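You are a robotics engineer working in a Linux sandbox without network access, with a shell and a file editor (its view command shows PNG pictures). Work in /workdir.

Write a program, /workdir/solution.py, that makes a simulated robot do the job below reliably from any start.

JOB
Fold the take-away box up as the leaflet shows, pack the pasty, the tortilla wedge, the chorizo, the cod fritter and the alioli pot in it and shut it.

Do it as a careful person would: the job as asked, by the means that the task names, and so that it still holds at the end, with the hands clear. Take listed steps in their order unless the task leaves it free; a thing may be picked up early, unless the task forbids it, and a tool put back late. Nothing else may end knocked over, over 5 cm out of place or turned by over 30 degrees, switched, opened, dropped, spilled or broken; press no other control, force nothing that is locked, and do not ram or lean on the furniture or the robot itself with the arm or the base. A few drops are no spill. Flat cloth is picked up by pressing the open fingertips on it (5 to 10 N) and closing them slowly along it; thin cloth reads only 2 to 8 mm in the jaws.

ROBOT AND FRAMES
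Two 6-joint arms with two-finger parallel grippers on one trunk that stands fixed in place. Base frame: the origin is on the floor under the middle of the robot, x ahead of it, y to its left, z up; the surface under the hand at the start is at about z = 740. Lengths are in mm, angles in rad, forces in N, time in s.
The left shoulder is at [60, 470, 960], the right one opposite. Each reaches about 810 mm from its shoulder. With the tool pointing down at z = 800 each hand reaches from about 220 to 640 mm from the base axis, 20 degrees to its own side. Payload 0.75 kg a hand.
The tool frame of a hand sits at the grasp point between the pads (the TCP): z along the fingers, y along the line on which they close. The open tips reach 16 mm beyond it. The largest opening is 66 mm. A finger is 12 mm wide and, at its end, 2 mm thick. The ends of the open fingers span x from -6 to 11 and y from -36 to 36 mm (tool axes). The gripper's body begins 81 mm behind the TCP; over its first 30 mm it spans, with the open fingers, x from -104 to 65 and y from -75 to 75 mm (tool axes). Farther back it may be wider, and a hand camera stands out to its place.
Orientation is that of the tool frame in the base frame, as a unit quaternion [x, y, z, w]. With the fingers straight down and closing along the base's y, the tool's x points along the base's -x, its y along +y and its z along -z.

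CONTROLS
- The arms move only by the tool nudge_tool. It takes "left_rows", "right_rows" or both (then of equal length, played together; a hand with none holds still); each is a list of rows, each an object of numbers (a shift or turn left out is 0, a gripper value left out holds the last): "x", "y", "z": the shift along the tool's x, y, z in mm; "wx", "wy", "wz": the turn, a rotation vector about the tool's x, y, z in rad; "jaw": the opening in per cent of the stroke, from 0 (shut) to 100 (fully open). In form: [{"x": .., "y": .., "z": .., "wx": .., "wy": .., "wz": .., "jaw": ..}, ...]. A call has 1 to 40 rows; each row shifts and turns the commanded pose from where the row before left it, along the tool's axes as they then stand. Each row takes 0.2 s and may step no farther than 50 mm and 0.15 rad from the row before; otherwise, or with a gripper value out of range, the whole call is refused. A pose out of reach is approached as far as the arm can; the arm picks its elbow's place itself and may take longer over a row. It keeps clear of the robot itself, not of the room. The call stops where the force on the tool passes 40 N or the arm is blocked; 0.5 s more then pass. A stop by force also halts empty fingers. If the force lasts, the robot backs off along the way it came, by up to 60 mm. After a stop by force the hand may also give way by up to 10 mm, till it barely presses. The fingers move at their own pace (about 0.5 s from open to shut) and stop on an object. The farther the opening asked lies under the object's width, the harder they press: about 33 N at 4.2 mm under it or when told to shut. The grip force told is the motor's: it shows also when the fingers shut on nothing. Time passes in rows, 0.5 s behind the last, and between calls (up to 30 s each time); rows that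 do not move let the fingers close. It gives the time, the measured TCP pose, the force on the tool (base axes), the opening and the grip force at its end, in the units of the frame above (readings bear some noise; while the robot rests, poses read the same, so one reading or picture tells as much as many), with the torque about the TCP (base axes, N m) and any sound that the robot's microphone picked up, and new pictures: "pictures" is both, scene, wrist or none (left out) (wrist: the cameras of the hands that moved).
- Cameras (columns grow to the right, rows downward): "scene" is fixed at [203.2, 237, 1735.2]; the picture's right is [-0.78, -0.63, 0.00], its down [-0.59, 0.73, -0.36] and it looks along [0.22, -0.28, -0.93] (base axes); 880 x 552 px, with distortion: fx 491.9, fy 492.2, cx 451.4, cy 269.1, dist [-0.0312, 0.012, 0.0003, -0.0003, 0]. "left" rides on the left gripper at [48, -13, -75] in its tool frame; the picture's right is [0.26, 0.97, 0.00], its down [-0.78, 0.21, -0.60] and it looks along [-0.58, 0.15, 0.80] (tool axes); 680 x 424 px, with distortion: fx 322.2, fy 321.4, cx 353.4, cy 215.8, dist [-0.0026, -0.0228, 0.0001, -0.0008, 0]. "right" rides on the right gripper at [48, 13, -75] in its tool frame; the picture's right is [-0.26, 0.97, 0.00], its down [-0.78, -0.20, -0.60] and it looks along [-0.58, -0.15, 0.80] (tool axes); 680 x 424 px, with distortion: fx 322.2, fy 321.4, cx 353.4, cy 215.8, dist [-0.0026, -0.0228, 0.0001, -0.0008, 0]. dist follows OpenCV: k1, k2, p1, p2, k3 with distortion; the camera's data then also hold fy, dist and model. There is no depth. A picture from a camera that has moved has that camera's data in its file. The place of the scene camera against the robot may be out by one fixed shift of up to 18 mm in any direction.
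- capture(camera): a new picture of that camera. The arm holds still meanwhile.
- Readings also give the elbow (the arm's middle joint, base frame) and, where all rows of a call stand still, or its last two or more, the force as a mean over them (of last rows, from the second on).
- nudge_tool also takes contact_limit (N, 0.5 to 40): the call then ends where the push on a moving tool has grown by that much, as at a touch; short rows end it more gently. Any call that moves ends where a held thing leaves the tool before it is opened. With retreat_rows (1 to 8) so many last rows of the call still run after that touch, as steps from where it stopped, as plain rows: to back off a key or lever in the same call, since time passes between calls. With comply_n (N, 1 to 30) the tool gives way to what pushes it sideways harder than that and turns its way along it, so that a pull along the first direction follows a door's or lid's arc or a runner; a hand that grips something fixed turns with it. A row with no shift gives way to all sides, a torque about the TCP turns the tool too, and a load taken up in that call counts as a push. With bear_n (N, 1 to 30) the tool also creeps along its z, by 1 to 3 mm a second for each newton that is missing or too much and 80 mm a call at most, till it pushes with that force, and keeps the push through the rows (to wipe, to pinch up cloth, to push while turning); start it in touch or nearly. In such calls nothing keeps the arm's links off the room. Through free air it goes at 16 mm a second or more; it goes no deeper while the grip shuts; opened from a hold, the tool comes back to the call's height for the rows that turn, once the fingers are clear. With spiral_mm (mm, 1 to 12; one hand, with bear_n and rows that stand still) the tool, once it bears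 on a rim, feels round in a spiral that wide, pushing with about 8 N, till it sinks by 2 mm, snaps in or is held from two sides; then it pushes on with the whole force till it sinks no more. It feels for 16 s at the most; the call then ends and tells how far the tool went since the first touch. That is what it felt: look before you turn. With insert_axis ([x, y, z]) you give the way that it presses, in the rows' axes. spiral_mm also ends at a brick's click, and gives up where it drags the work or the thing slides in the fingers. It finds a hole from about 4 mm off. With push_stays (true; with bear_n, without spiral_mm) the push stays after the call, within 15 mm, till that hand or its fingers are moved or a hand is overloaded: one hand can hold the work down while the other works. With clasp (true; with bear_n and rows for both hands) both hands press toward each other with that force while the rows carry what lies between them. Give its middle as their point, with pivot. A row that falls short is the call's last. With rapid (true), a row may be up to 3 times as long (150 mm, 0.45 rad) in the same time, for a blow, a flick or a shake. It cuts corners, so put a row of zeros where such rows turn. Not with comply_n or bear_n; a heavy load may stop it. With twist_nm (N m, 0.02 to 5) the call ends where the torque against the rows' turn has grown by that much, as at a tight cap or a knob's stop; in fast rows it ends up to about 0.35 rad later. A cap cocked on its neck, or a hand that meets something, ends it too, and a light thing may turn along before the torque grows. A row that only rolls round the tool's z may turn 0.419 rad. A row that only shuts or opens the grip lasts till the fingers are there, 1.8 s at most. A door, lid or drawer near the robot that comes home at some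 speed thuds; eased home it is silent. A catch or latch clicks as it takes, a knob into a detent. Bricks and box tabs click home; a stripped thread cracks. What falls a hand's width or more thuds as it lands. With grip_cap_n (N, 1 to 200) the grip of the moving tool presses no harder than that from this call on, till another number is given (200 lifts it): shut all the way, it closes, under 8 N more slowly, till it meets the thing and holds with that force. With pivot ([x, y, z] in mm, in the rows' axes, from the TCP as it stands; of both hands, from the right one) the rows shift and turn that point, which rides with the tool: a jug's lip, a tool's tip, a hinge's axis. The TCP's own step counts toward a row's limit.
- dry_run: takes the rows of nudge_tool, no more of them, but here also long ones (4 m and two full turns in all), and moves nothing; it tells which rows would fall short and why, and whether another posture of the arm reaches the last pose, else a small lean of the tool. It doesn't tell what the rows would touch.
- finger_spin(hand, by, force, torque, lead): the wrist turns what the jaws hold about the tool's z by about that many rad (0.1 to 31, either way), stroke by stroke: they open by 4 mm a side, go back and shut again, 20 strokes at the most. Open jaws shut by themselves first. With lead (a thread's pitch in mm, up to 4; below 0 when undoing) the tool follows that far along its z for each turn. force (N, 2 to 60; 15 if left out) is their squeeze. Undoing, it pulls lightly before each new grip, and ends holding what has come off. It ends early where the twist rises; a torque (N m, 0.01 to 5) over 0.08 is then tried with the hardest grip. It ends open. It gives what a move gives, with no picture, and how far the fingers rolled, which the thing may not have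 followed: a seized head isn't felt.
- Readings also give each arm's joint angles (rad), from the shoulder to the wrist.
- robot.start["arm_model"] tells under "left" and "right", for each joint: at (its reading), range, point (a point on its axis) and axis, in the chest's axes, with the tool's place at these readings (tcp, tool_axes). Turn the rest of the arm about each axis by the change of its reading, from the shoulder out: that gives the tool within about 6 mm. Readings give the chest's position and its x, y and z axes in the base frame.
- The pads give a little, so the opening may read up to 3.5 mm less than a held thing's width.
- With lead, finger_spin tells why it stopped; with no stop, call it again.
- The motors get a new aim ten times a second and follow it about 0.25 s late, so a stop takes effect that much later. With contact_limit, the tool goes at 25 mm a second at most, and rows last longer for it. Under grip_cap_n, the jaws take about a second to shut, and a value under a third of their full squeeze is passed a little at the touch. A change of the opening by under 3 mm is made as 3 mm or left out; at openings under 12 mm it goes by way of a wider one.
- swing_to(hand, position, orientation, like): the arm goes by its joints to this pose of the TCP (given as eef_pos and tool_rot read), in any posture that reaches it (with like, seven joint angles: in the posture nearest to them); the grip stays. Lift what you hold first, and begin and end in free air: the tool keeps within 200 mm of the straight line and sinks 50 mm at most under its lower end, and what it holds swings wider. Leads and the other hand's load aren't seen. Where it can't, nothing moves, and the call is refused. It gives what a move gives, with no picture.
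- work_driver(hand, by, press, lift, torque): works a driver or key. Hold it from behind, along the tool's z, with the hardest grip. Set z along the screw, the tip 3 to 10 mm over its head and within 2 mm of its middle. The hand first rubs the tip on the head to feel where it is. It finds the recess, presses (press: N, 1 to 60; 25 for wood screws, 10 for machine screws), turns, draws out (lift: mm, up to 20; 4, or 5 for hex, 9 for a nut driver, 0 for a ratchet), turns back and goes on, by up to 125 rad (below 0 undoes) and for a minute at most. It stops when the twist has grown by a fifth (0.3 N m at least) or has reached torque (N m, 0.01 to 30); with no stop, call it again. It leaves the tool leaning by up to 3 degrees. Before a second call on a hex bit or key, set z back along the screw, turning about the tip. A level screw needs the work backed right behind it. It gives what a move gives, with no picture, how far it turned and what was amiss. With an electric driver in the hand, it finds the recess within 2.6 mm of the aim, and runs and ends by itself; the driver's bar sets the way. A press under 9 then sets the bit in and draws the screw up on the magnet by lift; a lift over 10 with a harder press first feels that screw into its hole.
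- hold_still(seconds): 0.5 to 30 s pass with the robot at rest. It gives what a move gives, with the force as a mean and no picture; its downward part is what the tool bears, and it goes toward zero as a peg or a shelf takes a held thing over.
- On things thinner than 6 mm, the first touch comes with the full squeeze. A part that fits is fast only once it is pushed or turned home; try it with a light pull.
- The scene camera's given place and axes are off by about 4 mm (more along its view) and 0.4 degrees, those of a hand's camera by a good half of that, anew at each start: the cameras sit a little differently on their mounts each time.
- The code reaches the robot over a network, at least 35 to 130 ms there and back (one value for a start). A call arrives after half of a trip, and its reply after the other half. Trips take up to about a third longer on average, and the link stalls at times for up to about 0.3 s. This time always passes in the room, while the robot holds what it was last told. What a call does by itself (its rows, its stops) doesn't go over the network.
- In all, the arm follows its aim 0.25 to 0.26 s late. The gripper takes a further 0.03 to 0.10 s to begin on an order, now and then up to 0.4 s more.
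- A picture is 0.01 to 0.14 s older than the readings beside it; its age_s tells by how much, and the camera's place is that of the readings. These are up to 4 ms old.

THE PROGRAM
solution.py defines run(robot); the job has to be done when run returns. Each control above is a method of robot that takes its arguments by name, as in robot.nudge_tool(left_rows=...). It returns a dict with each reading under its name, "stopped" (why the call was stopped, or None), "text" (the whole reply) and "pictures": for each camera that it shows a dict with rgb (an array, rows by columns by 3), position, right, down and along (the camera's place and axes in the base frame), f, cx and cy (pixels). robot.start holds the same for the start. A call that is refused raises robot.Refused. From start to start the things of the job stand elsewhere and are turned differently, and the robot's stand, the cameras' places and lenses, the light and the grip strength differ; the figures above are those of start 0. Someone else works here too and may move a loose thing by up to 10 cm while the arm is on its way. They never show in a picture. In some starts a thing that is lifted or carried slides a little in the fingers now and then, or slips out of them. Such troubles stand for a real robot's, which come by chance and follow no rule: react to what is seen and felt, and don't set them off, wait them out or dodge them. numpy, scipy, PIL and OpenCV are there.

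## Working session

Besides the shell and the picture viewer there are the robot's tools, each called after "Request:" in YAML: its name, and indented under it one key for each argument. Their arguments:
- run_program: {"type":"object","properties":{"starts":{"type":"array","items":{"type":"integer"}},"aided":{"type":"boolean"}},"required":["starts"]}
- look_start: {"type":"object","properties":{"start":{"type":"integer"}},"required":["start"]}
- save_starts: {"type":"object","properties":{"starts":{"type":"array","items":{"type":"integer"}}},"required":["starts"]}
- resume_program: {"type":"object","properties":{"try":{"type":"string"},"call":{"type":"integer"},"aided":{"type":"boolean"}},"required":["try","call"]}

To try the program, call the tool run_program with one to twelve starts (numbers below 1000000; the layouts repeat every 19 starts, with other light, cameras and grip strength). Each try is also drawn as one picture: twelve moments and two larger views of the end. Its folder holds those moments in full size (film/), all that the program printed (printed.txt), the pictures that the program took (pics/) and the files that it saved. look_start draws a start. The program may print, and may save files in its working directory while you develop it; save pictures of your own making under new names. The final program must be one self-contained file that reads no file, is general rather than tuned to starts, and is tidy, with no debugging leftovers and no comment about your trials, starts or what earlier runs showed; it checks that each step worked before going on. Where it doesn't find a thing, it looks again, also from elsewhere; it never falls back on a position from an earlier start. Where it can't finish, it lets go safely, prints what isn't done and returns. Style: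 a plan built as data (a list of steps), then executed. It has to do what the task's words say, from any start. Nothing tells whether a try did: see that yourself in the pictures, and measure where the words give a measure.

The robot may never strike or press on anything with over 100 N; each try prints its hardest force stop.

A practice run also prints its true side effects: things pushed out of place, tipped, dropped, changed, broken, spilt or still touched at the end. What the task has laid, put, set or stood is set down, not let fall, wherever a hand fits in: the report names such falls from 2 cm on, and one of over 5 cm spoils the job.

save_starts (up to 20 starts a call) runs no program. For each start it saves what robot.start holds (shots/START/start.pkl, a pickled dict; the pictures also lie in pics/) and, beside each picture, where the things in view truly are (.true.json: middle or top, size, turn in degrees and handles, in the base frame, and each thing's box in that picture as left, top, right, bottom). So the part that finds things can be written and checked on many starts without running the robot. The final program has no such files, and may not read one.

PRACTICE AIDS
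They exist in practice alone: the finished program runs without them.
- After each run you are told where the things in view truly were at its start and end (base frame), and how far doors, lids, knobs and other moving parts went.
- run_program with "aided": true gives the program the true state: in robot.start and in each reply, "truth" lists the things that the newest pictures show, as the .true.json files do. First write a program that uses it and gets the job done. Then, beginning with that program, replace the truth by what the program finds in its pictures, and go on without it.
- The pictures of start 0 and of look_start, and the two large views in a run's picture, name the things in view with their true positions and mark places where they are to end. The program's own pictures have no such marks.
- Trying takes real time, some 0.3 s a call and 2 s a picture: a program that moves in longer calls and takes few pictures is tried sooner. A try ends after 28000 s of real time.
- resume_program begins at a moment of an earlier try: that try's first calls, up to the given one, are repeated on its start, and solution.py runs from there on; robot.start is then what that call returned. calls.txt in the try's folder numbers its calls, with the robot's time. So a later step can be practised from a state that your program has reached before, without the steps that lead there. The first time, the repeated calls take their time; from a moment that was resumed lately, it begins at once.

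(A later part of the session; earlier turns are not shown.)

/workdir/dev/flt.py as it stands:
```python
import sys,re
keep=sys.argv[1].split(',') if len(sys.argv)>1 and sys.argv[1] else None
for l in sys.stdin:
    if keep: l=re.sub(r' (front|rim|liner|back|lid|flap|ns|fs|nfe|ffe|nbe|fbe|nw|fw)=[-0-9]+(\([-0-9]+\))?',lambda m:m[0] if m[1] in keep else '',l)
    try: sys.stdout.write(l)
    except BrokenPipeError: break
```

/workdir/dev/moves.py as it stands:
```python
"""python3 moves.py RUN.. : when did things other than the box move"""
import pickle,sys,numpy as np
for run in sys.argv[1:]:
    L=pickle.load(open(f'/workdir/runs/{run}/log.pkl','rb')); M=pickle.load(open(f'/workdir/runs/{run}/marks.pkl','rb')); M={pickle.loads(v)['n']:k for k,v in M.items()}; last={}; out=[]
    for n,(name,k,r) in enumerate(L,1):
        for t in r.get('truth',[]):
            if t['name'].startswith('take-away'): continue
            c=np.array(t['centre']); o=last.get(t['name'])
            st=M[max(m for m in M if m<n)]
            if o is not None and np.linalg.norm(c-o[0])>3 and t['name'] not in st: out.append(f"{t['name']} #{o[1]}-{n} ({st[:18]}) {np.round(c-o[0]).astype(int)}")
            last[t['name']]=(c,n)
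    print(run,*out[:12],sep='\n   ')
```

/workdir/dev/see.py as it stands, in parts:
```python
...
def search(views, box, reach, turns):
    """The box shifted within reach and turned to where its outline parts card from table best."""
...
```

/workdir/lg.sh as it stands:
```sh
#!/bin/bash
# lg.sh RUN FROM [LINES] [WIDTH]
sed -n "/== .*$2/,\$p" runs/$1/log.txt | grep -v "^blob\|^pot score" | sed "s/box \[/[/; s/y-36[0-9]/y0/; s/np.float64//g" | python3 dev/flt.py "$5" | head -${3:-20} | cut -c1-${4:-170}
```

View /workdir/view/a.png

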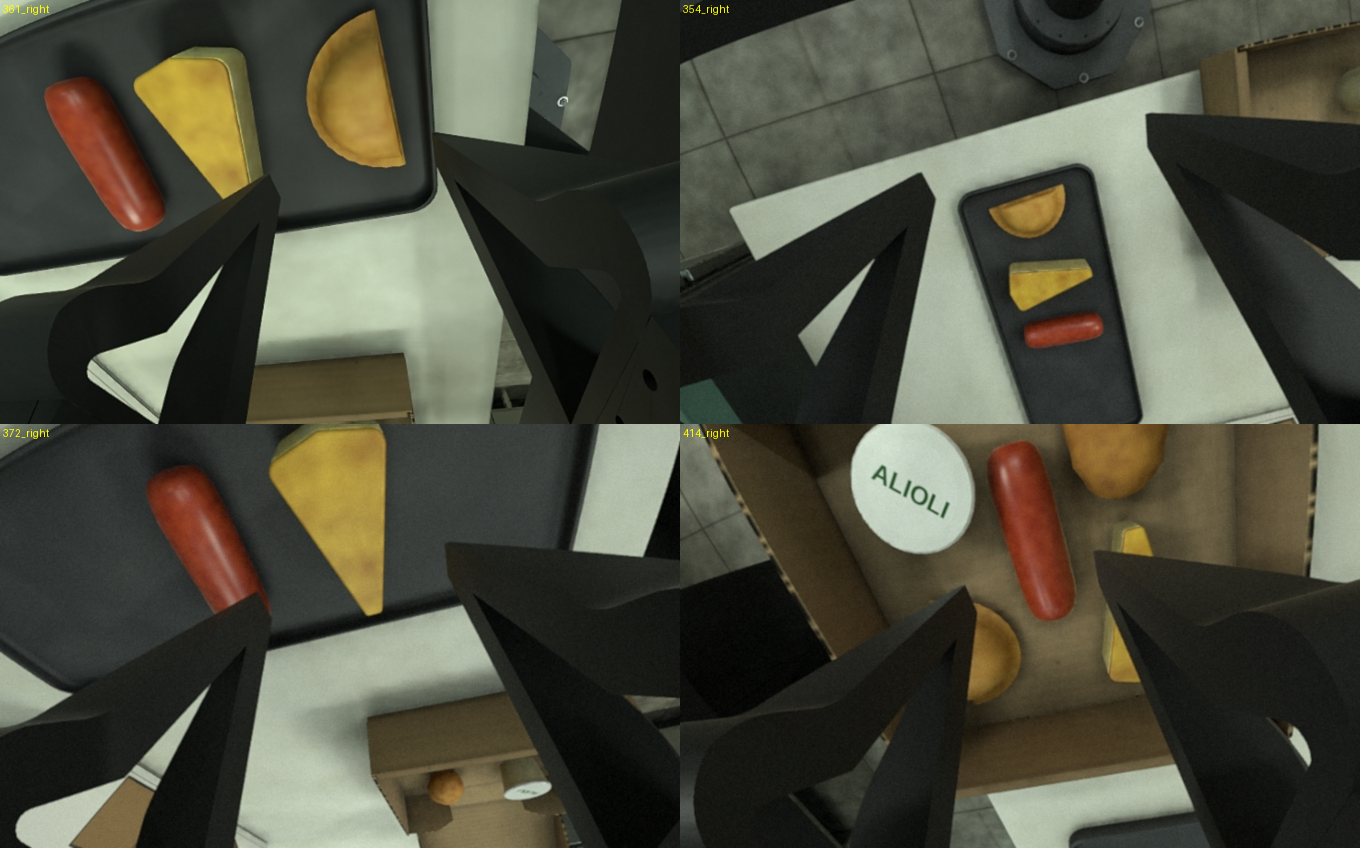

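```bash
cd /workdir; ./lg.sh 079_start0 "fold the flap" 14 190 flap,lid,back; ./lg.sh 079_start2 "fold the flap" 14 190 flap,lid,back | tail -8; ./lg.sh 079_start2 "up the near side" 16 150 ns; ./lg.sh 079_start7 "draw the box" 6 150 x; ./lg.sh 079_start11 "take hold" 16 150 lid,flap
```

```text
== fold the flap #291 t=854 real=1562
  look #293 431/0 [395.6  33.6] -179.6 d [ 2.6 -3.4] 0.4 back=16(17) lid=24 flap=-6(-1)
ease 0.6 Grip(panel='flap', spot=((-56.49999999999999), (-362.5814157129579)), bearing=120, inner=-1) 138
  shut #297 [394, 37, 741] y-180 t0 flap=-4 back=17 | gap 1.7 F [-7  0  1] gf 33 err [-1  0 -1]
  over #298 [394, 37, 741] y-180 t0 flap=136 lid=27 back=13 | gap 1.7 F [-5  6  4] gf 33 err [0 1 0]
  free #300 [394, 37, 741] y-180 t0 flap=78 back=16 | gap 29.7 F [ 1  1 -5] gf 0 err [ 0 -1  0]
scan flap 72 0;  look #302 510/0 [395.5  33.7] -179.7 d [ 1.5 -3.3] 0.3 back=15(16) lid=25 flap=98(78)
TROUBLE the flap stands at 98 degrees
scan flap 72 0;  look #312 496/0 [396.   33.6] -179.6 d [ 2.  -3.4] 0.4 back=14(16) lid=25 flap=121(78)
  look #317 509/0 [396.4  33.6] -179.7 d [ 2.4 -4.4] 0.3 back=14(16) lid=25 flap=121(78)
ease -4.3 Grip(panel='flap', spot=((-7.86646329649038), (-360.8870697219241)), bearing=110, inner=-1) 138
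  shut #320 [394, 38, 741] y-180 t0 flap=73 lid=21 back=15 | gap 0.0 F [ 4 -5 -5] gf 26 err [0 0 1]
TROUBLE the left hand has no hold on the flap
scan flap 72 0;  look #332 495/0 [395.8  34.7] -179.7 d [ 1.8 -3.3] 0.3 back=14(15) lid=22 flap=135(73)
scan flap 64 0;  look #311 351/2 [394.3  31. ] -179.7 d [1.3 2. ] 0.3 back=21(17) lid=26 flap=97(77)
TROUBLE the flap stands at 97 degrees
scan flap 64 0;  look #321 332/0 [394.7  31.2] -179.6 d [0.7 1.2] 0.4 back=20(17) lid=26 flap=114(77)
  look #326 356/1 [394.7  31.4] -179.6 d [0.7 1.4] 0.4 back=20(17) lid=26 flap=114(77)
ease -3.4 Grip(panel='flap', spot=((-7.86646329649038), (-360.8870697219241)), bearing=110, inner=-1) 138
  shut #329 [393, 29, 741] y-180 t0 flap=113 lid=24 back=20 | gap 2.4 F [ 6 -8  0] gf 21 err [ 1 -1  1]
  over #330 [393, 29, 741] y-180 t0 flap=137 lid=23 back=21 | gap 2.1 F [-2  3  2] gf 20 err [ 0 -2 -1]
  free #332 [393, 29, 741] y-180 t0 flap=81 back=18 | gap 30.1 F [ 1  0 -5] gf 0 err [-2 -2  1]
== fold up the near side #82 t=273 real=347
  look #85 288/0 [425.7 320. ] -0.2 d [-0.3  2. ] 0.8
  rolled #86 [453, 318, 801] y-2 t25 | gap 2.1 F [-10  -7   2] gf 21 err [1 0 0]
  around #89 [452, 318, 800] y-2 t25 | gap 66.1 F [ 0 -3  3] gf 0 err [ 1 -1  0]
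  shut #90 [460, 318, 800] y-3 t25 ns=9 | gap 5.9 F [-2  1  3] gf 21 err [ 1 -1 -1]
  laid #91 [446, 317, 742] y-3 t0 ns=41 | gap 6.3 F [-7  5 11] gf 21 err [ 0 -2  3]
   STOP #92 stopped in row 9 (left hand): the held thing left the tool; the commanded pose is now the measured one
TROUBLE stopped in row 9 (left hand): the held thing left the tool; the commanded pose is now the measured one
scan ns 0 0;  look #103 386/2 [459.8 322.1] -5.4 d [0.8 2.1] -0.4 ns=11(18)
  look #106 301/0 [425.7 318.4] -0.2 d [1.7 1.4] -0.2 ns=11
  rolled #107 [433, 310, 798] y-359 t24 ns=18 | gap 2.1 F [-12  -6   2] gf 21 err [ 2 -1  2]
  around #109 [433, 310, 798] y-359 t23 ns=18 | gap 66.1 F [ 0 -1  3] gf 0 err [-2  1  1]
  shut #110 [440, 310, 801] y0 t25 ns=30 | gap 2.1 F [ 2 -2  2] gf 21 err [-2  1 -1]
  laid #111 [427, 311, 742] y0 t0 ns=62 | gap 2.4 F [-10   8  16] gf 21 err [-1  3  1]
  over #112 [428, 310, 741] y0 t0 ns=138 | gap 2.1 F [-8  5 13] gf 21 err [1 2 3]
  free #115 [418, 315, 742] y0 t0 ns=79 | gap 30.1 F [ 0 -1 -5] gf 0 err [ 0 -1 -1]
== draw the box near #279 t=882 real=1471
  look #284 632/0 [383.3  21.9] 178.8 d [6.3 0.9] -0.2
TROUBLE the box has not come along
  look #295 645/0 [383.5  22.3] 178.9 d [6.5 1.3] -0.1
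  look #303 637/0 [382.5  22.6] 178.7 d [6.5 1.6] 0.7
== pack the alioli pot #303 t=935 real=1532
== take hold of the flap #56 t=198 real=217
  look #58 418/0 [478.8 213.4] -11.0 d [ 1.8 -0.6] 0.0 
  look #65 344/0 [392.7 338.7] -9.4 d [ 1.7 -0.3] 0.6 
  raised #73 [392, 341, 741] y-9 t0  | gap 66.0 F [ 1  2 -6] gf 0 err [-9  9  0]
  raised #77 [392, 341, 741] y-9 t0  | gap 66.0 F [ 0  2 -5] gf 0 err [-8  8  1]
  raised #81 [392, 343, 741] y-9 t0  | gap 66.0 F [ 1  1 -5] gf 0 err [-11  12   0]
TROUBLE the finger slips off the flap
  look #94 295/0 [393.8 341.8] -8.9 d [ 1.8 -1.2] 0.1 
  look #96 296/0 [394.1 341.8] -8.9 d [ 2.1 -1.2] 0.1 
  raised #103 [393, 344, 741] y-9 t0 flap=3 lid=28 | gap 66.0 F [-2 -8 -1] gf 1 err [2 1 1]
  back #104 [393, 344, 741] y-9 t0 lid=7 | gap 66.0 F [1 1 2] gf 0 err [ 2 -1  0]
  top #105 [393, 344, 741] y-9 t0 flap=2 lid=57 | gap 66.0 F [ -6 -10   0] gf 0 err [ 1 -1  0]
  held #107 [393, 344, 741] y-9 t0 flap=7 lid=27 | gap 2.2 F [-1 -1  3] gf 20 err [ 2 -1  0]
  look #110 288/0 [395.  343.7] -8.5 d [ 2.  -1.3] 0.5 lid=26(26) flap=7(8)
== fold up the near side #110 t=337 real=427
  look #113 336/0 [426.4 321.8] 0.0 d [ 2.4 -1.2] 0.0 lid=25(27) flap=8(7)
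```

```bash
cd /workdir; ./lg.sh 079_start11 "roll the front" 56 150 front,rim,liner | grep -v "^  ([0-9][0-9], [0-9], "; ./lg.sh 079_start11 "pack the alioli" 12 150 x; python3 dev/moves.py 079_start{1,2,3,7,11,12} | cut -c1-90 | head -40
```

```text
== roll the front wall over the ears #189 t=573 real=900
  A #191 [396, 296, 741] y-359 t0 rim=70 front=73 | gap 66.0 F [ 0  4 -4] gf 0 err [ 1  2 -1]
  (58, 34, 2, 12, 8) #198 [396, 296, 741] y-359 t0 liner=40 rim=78 front=91 | gap 45.1 F [-7  4 17] gf 0 err [ 1 -3  0]
  (62, 25, -4, 16, 7) #199 [396, 296, 741] y-359 t0 liner=37 rim=98 front=90 | gap 40.6 F [-3  4  8] gf 2 err [-2 -2 -6]
  (68, 18, -7, 16, 6) #200 [395, 296, 741] y-359 t0 liner=48 front=90 rim=98 | gap 36.1 F [-5  3  8] gf 2 err [-3 -2 -6]
  (73, 12, -7, 14, 6) #201 [395, 297, 741] y-359 t0 liner=54 front=90 rim=98 | gap 31.6 F [3 0 6] gf 3 err [-2 -2 -6]
  E #205 [399, 300, 742] y0 t0 liner=79 front=90 rim=84 | gap 22.9 F [-1  0  0] gf 15 err [ 2 -4  1]
  out #206 [397, 315, 793] y0 t16 liner=66 front=88 rim=86 | gap 30.1 F [ 0  0 -7] gf 2 err [ 1  1 -4]
scan front 56 10;  look #208 306/1 [395.  304.8] 0.9 d [ 2.  -1.2] -0.1 front=47 rim=79 liner=45
TROUBLE the front stands at 47 degrees
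scan front 48 0;  look #215 411/0 [395.1 305.1] 0.8 d [ 2.1 -0.9] -0.2 front=49 rim=75 liner=43
  A #217 [393, 304, 742] y-359 t0 liner=34 rim=59 front=78 | gap 66.0 F [-1  2 -6] gf 0 err [ 0 -2 -2]
  (58, 34, 2, 12, 8) #224 [393, 300, 741] y-359 t0 liner=50 rim=77 front=87 | gap 44.9 F [-4  3  4] gf 1 err [-3 -4 -5]
  (62, 25, -4, 16, 7) #225 [393, 301, 741] y-359 t0 liner=57 front=87 rim=80 | gap 41.4 F [-4  2  4] gf 1 err [-4 -3 -8]
   STOP #226 stopped in row 4 (left hand): the held thing left the tool; the commanded pose is now the measured one
  (68, 18, -7, 16, 6) #230 [392, 301, 743] y-359 t1 liner=59 front=88 rim=87 | gap 36.4 F [-1  2 -7] gf 4 err [-7 -3 -7]
  (73, 12, -7, 14, 6) #231 [393, 300, 742] y-359 t0 liner=66 front=88 rim=87 | gap 31.6 F [-1  0  3] gf 4 err [-4 -4 -6]
  E #235 [397, 301, 742] y0 t0 front=90 liner=109 rim=71 | gap 9.2 F [ 6 -2 -5] gf 20 err [ 1 -3  2]
   HEARD click, click
  out #236 [397, 301, 742] y0 t0 rim=82 liner=98 front=90 | gap 30.1 F [ 0  0 -4] gf 0 err [1 0 0]
scan front 88 0;  look #238 363/0 [399.  299.8] -0.1 d [ 2.  -1.2] -0.1 front=89 rim=80 liner=100
== click the tabs into their slots #238 t=671 real=1135
scan front 88 0;  look #243 374/0 [398.7 299.6] -0.2 d [ 2.7 -1.4] -0.2 front=88 rim=83 liner=97
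== fold up the back wall #243 t=686 real=1168
  look #246 345/0 [392.9 145.8] 0.4 d [ 2.9 -1.2] 0.4 front=88 rim=83 liner=97
  pinned #250 [391, 144, 741] y0 t0 liner=98 rim=82 | gap 65.8 F [ 3 -3 21] gf 0 err [2 0 1]
  top #251 [391, 144, 741] y0 t0 liner=98 rim=82 | gap 2.2 F [-12 -13  -8] gf 20 err [-1  0 -5]
  down #253 [391, 144, 741] y0 t0 liner=98 rim=82 | gap 2.1 F [ 9  7 -2] gf 20 err [-1  0  0]
  free #254 [391, 144, 741] y0 t0 liner=98 rim=82 front=90 | gap 66.0 F [ 0  0 -5] gf 0 err [2 0 3]
scan back 16 0;scan lid 24 0;  look #258 469/5 [392.9 143.5] 0.4 d [ 1.9 -0.5] 0.4 front=89 rim=81 liner=97
== turn the box toward the food #258 t=731 real=1258
  shut #262 [391, 144, 741] y0 t0 liner=98 rim=82 front=90 | gap 2.1 F [-1  0  5] gf 20 err [ 0  1 -1]
  free #267 [393, 34, 741] y-180 t0 rim=82 liner=98 front=90 | gap 40.0 F [ 0 -1 -5] gf 0 err [ 0 -2  1]
scan lid 24 66;  look #269 475/0 [395.9  32.7] -179.8 d [ 2.9 -1.3] 0.2 front=90 rim=81 liner=97
== fold the near wing #269 t=769 real=1311
  look #274 433/0 [395.7  33. ] -179.7 d [ 2.7 -1. ] 0.3 front=90(90) rim=81(82) liner=97(98)
ease 1.0 Grip(panel='near wing', spot=((-122.04716196264202), (-300.78370599535145)), bearing=75, inner=1) 132
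  shut #277 [393, 34, 741] y-180 t0 liner=98 front=90 rim=82 | gap 1.9 F [-3  0  3] gf 20 err [-1 -3 -2]
== pack the alioli pot #331 t=977 real=1686
  food alioli pot [ 573.7 -306. ] 90 d [ 1.7 -1. ] 0 z 759
Style(flip=180, lean=18, turns=(-90, -45)) 0.8200000000000001
TROUBLE the alioli pot is no longer there
  look #346 620/0 [381.1  23.3] 178.8 d [ 3.1 -1.7] -0.2
  food alioli pot [ 565.7 -277. ] 90 d [ 2.7 -1. ] -1 z 759
Style(flip=180, lean=18, turns=(-90, -45)) 0.8200000000000001
  food alioli pot [ 565.7 -277. ] 90 d [ 2.7 -1. ] -1 z 759
  down #353 [378, 25, 741] y-181 t0 | gap 65.5 F [-7 -3 11] gf 0 err [-1  2  6]
  shut #354 [378, 25, 741] y-181 t0 | gap 45.0 F [ 0  2 10] gf 3 err [-1  8  6]
  lifted #355 [378, 25, 741] y-181 t0 | gap 44.9 F [ 1  1 -6] gf 4 err [-1  1  1]
  look #357 617/1 [380.9  23.4] 178.8 d [ 2.9 -1.6] -0.2
079_start1
   tortilla wedge #290-291 (pack the alioli po) [-1 -3  0]
   chorizo #290-291 (pack the alioli po) [-1 -3  0]
   cod fritter #290-291 (pack the alioli po) [-1 -4  0]
   black order tray #290-291 (pack the alioli po) [-1 -4  0]
   tortilla wedge #386-387 (shut the box) [ 1 -3  0]
   pasty #399-400 (shut the box) [-2 -7  0]
   tortilla wedge #399-400 (shut the box) [-1 -9  0]
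   chorizo #399-400 (shut the box) [-1 -7  0]
   cod fritter #399-400 (shut the box) [ 0 -8  0]
   alioli pot #399-400 (shut the box) [ 0 -7 -1]
079_start2
   pasty #428-429 (shut the box) [ 6 -8  0]
   tortilla wedge #428-429 (shut the box) [ 6 -9  0]
   chorizo #428-429 (shut the box) [ 7 -8  0]
   cod fritter #428-429 (shut the box) [ 8 -9  0]
   alioli pot #428-429 (shut the box) [ 8 -7  0]
   tortilla wedge #430-431 (shut the box) [ 2 -3  0]
   cod fritter #430-431 (shut the box) [ 3 -8  0]
   alioli pot #430-431 (shut the box) [ 3 -2  0]
   pasty #431-432 (shut the box) [-5  5  0]
   tortilla wedge #431-432 (shut the box) [-6  8  0]
   chorizo #431-432 (shut the box) [-6  7  0]
   cod fritter #431-432 (shut the box) [-7  5  0]
079_start3
   pasty #392-393 (shut the box) [-2 -8  0]
   tortilla wedge #392-393 (shut the box) [ -2 -10   0]
   chorizo #392-393 (shut the box) [-1 -8  0]
   cod fritter #392-393 (shut the box) [-1 -9  0]
   alioli pot #392-393 (shut the box) [ 0 -8  0]
079_start7
   tortilla wedge #390-391 (pack the pasty) [8 2 0]
   chorizo #390-391 (pack the pasty) [8 2 0]
   black order tray #390-391 (pack the pasty) [8 2 0]
079_start11
   chorizo #353-354 (pack the alioli po) [-1 -3  0]
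   cod fritter #353-354 (pack the alioli po) [-1 -4  0]
   black order tray #353-354 (pack the alioli po) [-1 -3  0]
   cod fritter #354-355 (pack the alioli po) [-2 -3  0]
   black order tray #418-419 (pack the chorizo) [-4  0  0]
```

```bash
cd /workdir; for s in 0 1 16 2 3 7 11 12; do echo -n "$s: "; sed -n '/== roll the front/,/== fold up the back/p' runs/079_start$s/log.txt | python3 -c "
import sys,re
o=[]
for l in sys.stdin:
    if 'HEARD' in l: o.append('CLICK')
    elif 'STOP' in l: o.append('s')
    elif '==' in l: o.append('|')
    elif re.match(r'  (\((90, 9|58|68|73|74|82|93)|E|out|cap|down|open)',l):
        g=lambda k:(re.search(k+r'=(\d+)',l) or [0,'0'])[1]
        o.append(f\"{g('rim')}/{g('liner')}:{float(re.search(r'gap ([0-9.]+)',l)[1]):.0f}\"+('f'+re.search(r'gf (\d+)',l)[1] if l[2]=='E' else ''))
print(*o)"; done; for s in 0 1 16 2 3 7 11 12; do echo -n "$s: "; grep "laid #" runs/079_start$s/log.txt | sed 's/.* \([nf]s=[0-9]*\).*gap \([0-9.]*\).*gf \([0-9]*\).*/\1 \2 \3/; s/.*\(rim=[0-9]*\).*gap \([0-9.]*\).*/\1 \2/' | tr '\n' ';'; grep -c raised runs/079_start$s/log.txt; done
```

```text
0: | 86/7:48 89/25:45 99/48:34 98/55:31 s s 96/61:27 s 81/85:22 s 71/109:9 71/109:9f27 70/108:30 | 79/101:9 79/101:9 CLICK 80/101:9 80/99:30 |
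1: | 86/6:48 85/27:44 s 98/48:34 s 98/56:31 s 95/61:29 88/73:25 69/107:13 71/109:9f32 70/108:30 | 77/104:9 77/104:8 77/104:8 CLICK 81/98:30 |
16: | 84/8:48 97/16:45 s 99/46:36 s 99/57:29 98/56:30 96/62:27 79/87:21 71/109:9f23 70/108:30 | 70/107:12 70/107:11 70/108:10 70/108:30 70/108:11 70/109:10 78/102:9 CLICK 81/98:30 |
2: | 87/7:47 91/27:44 s 98/50:35 s 98/54:32 98/54:31 94/64:27 87/75:24 71/109:9f15 70/108:30 | 70/105:13 70/107:11 70/108:11 70/107:30 70/108:11 70/108:10 70/109:10 70/109:30 70/109:10 71/109:9 78/102:9 CLICK 81/98:30 |
3: | 85/10:47 99/18:45 s 98/47:37 98/54:32 98/56:30 94/64:27 69/105:14 71/109:9f24 70/108:30 | 70/107:12 70/107:11 70/108:11 70/108:30 70/108:11 72/108:9 77/104:9 CLICK 80/98:30 |
7: | 85/7:48 90/24:45 98/48:35 98/56:31 s 97/59:29 84/79:23 CLICK s 84/95:11 84/96:9f32 85/94:30 | |
11: | 88/8:50 78/40:45 98/48:36 98/54:32 98/54:31 96/61:27 92/67:26 84/79:23f15 86/66:30 63/39:47 77/50:45 s 87/59:36 87/66:32 88/67:31 91/69:25 70/103:15 71/109:9f20 CLICK 82/98:30 | |
12: | 86/7:48 98/17:45 s 98/49:35 s 98/56:31 98/55:30 90/71:25 CLICK s 81/99:11 82/99:9f33 82/97:30 | |
0: ns=63 2.2 33;fs=63 2.2 33;rim=29 2.0;1
1: ns=63 2.0 33;fs=63 2.0 33;rim=27 2.0;1
16: ns=59 3.0 22;fs=58 3.2 23;rim=26 2.0;1
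2: ns=41 6.3 21;ns=62 2.4 21;fs=60 3.1 21;rim=26 2.1;1
3: ns=58 3.2 24;fs=62 2.6 24;rim=28 1.9;1
7: ns=64 2.1 33;fs=63 2.1 33;rim=31 2.0;1
11: ns=58 3.4 20;fs=58 3.6 20;rim=28 2.2;4
12: ns=63 2.0 33;fs=64 2.0 33;rim=24 2.0;1
```

```bash
cd /workdir && wc -l dev/*.py && cat b.sh
```

```text
   252 dev/arm.py
   121 dev/bench.py
    92 dev/box.py
    68 dev/cal1.py
    40 dev/cal2.py
    30 dev/cal3.py
    64 dev/close.py
   150 dev/ctl.py
    57 dev/dbg.py
    20 dev/e1.py
    17 dev/e10.py
    10 dev/e11.py
    20 dev/e2.py
    30 dev/e3.py
    36 dev/e4.py
    31 dev/e5.py
    21 dev/e6.py
    26 dev/e7.py
    29 dev/e8.py
    22 dev/e9.py
    26 dev/e_cal.py
    20 dev/e_servo.py
    31 dev/e_shape.py
     9 dev/f1.py
    24 dev/f2.py
    14 dev/f3.py
    13 dev/f4.py
    37 dev/fake.py
     6 dev/flt.py
   329 dev/fold.py
   132 dev/fold_old.py
    70 dev/kin.py
    12 dev/lg.py
   151 dev/lid.py
    12 dev/moves.py
   176 dev/pack.py
    88 dev/plan.py
    18 dev/s1.py
    34 dev/s2.py
    25 dev/s3.py
    21 dev/s4.py
    24 dev/s5.py
    29 dev/s6.py
   274 dev/see.py
    24 dev/servo.py
    28 dev/servo2.py
     6 dev/shp.py
    40 dev/srch.py
     8 dev/t1.py
    38 dev/tips.py
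    12 dev/v1.py
    25 dev/v2.py
    15 dev/v3.py
    13 dev/v4.py
  2920 total
#!/bin/bash
# ./b.sh [RUN STEP] ; UNTIL=step
cd /workdir/dev; cat arm.py ctl.py box.py see.py bench.py fold.py lid.py pack.py close.py plan.py dbg.py > ../solution.py
echo "RESUME=('$1','$2'); UNTIL='$UNTIL'" >> ../solution.py
if [ -n "$1" ]; then python3 -c "
import pickle; m=pickle.load(open('/workdir/runs/$1/marks.pkl','rb')); k=[n for n in m if '$2' in n][0]; print(k,'call',pickle.loads(m[k])['n'])"; fi
```

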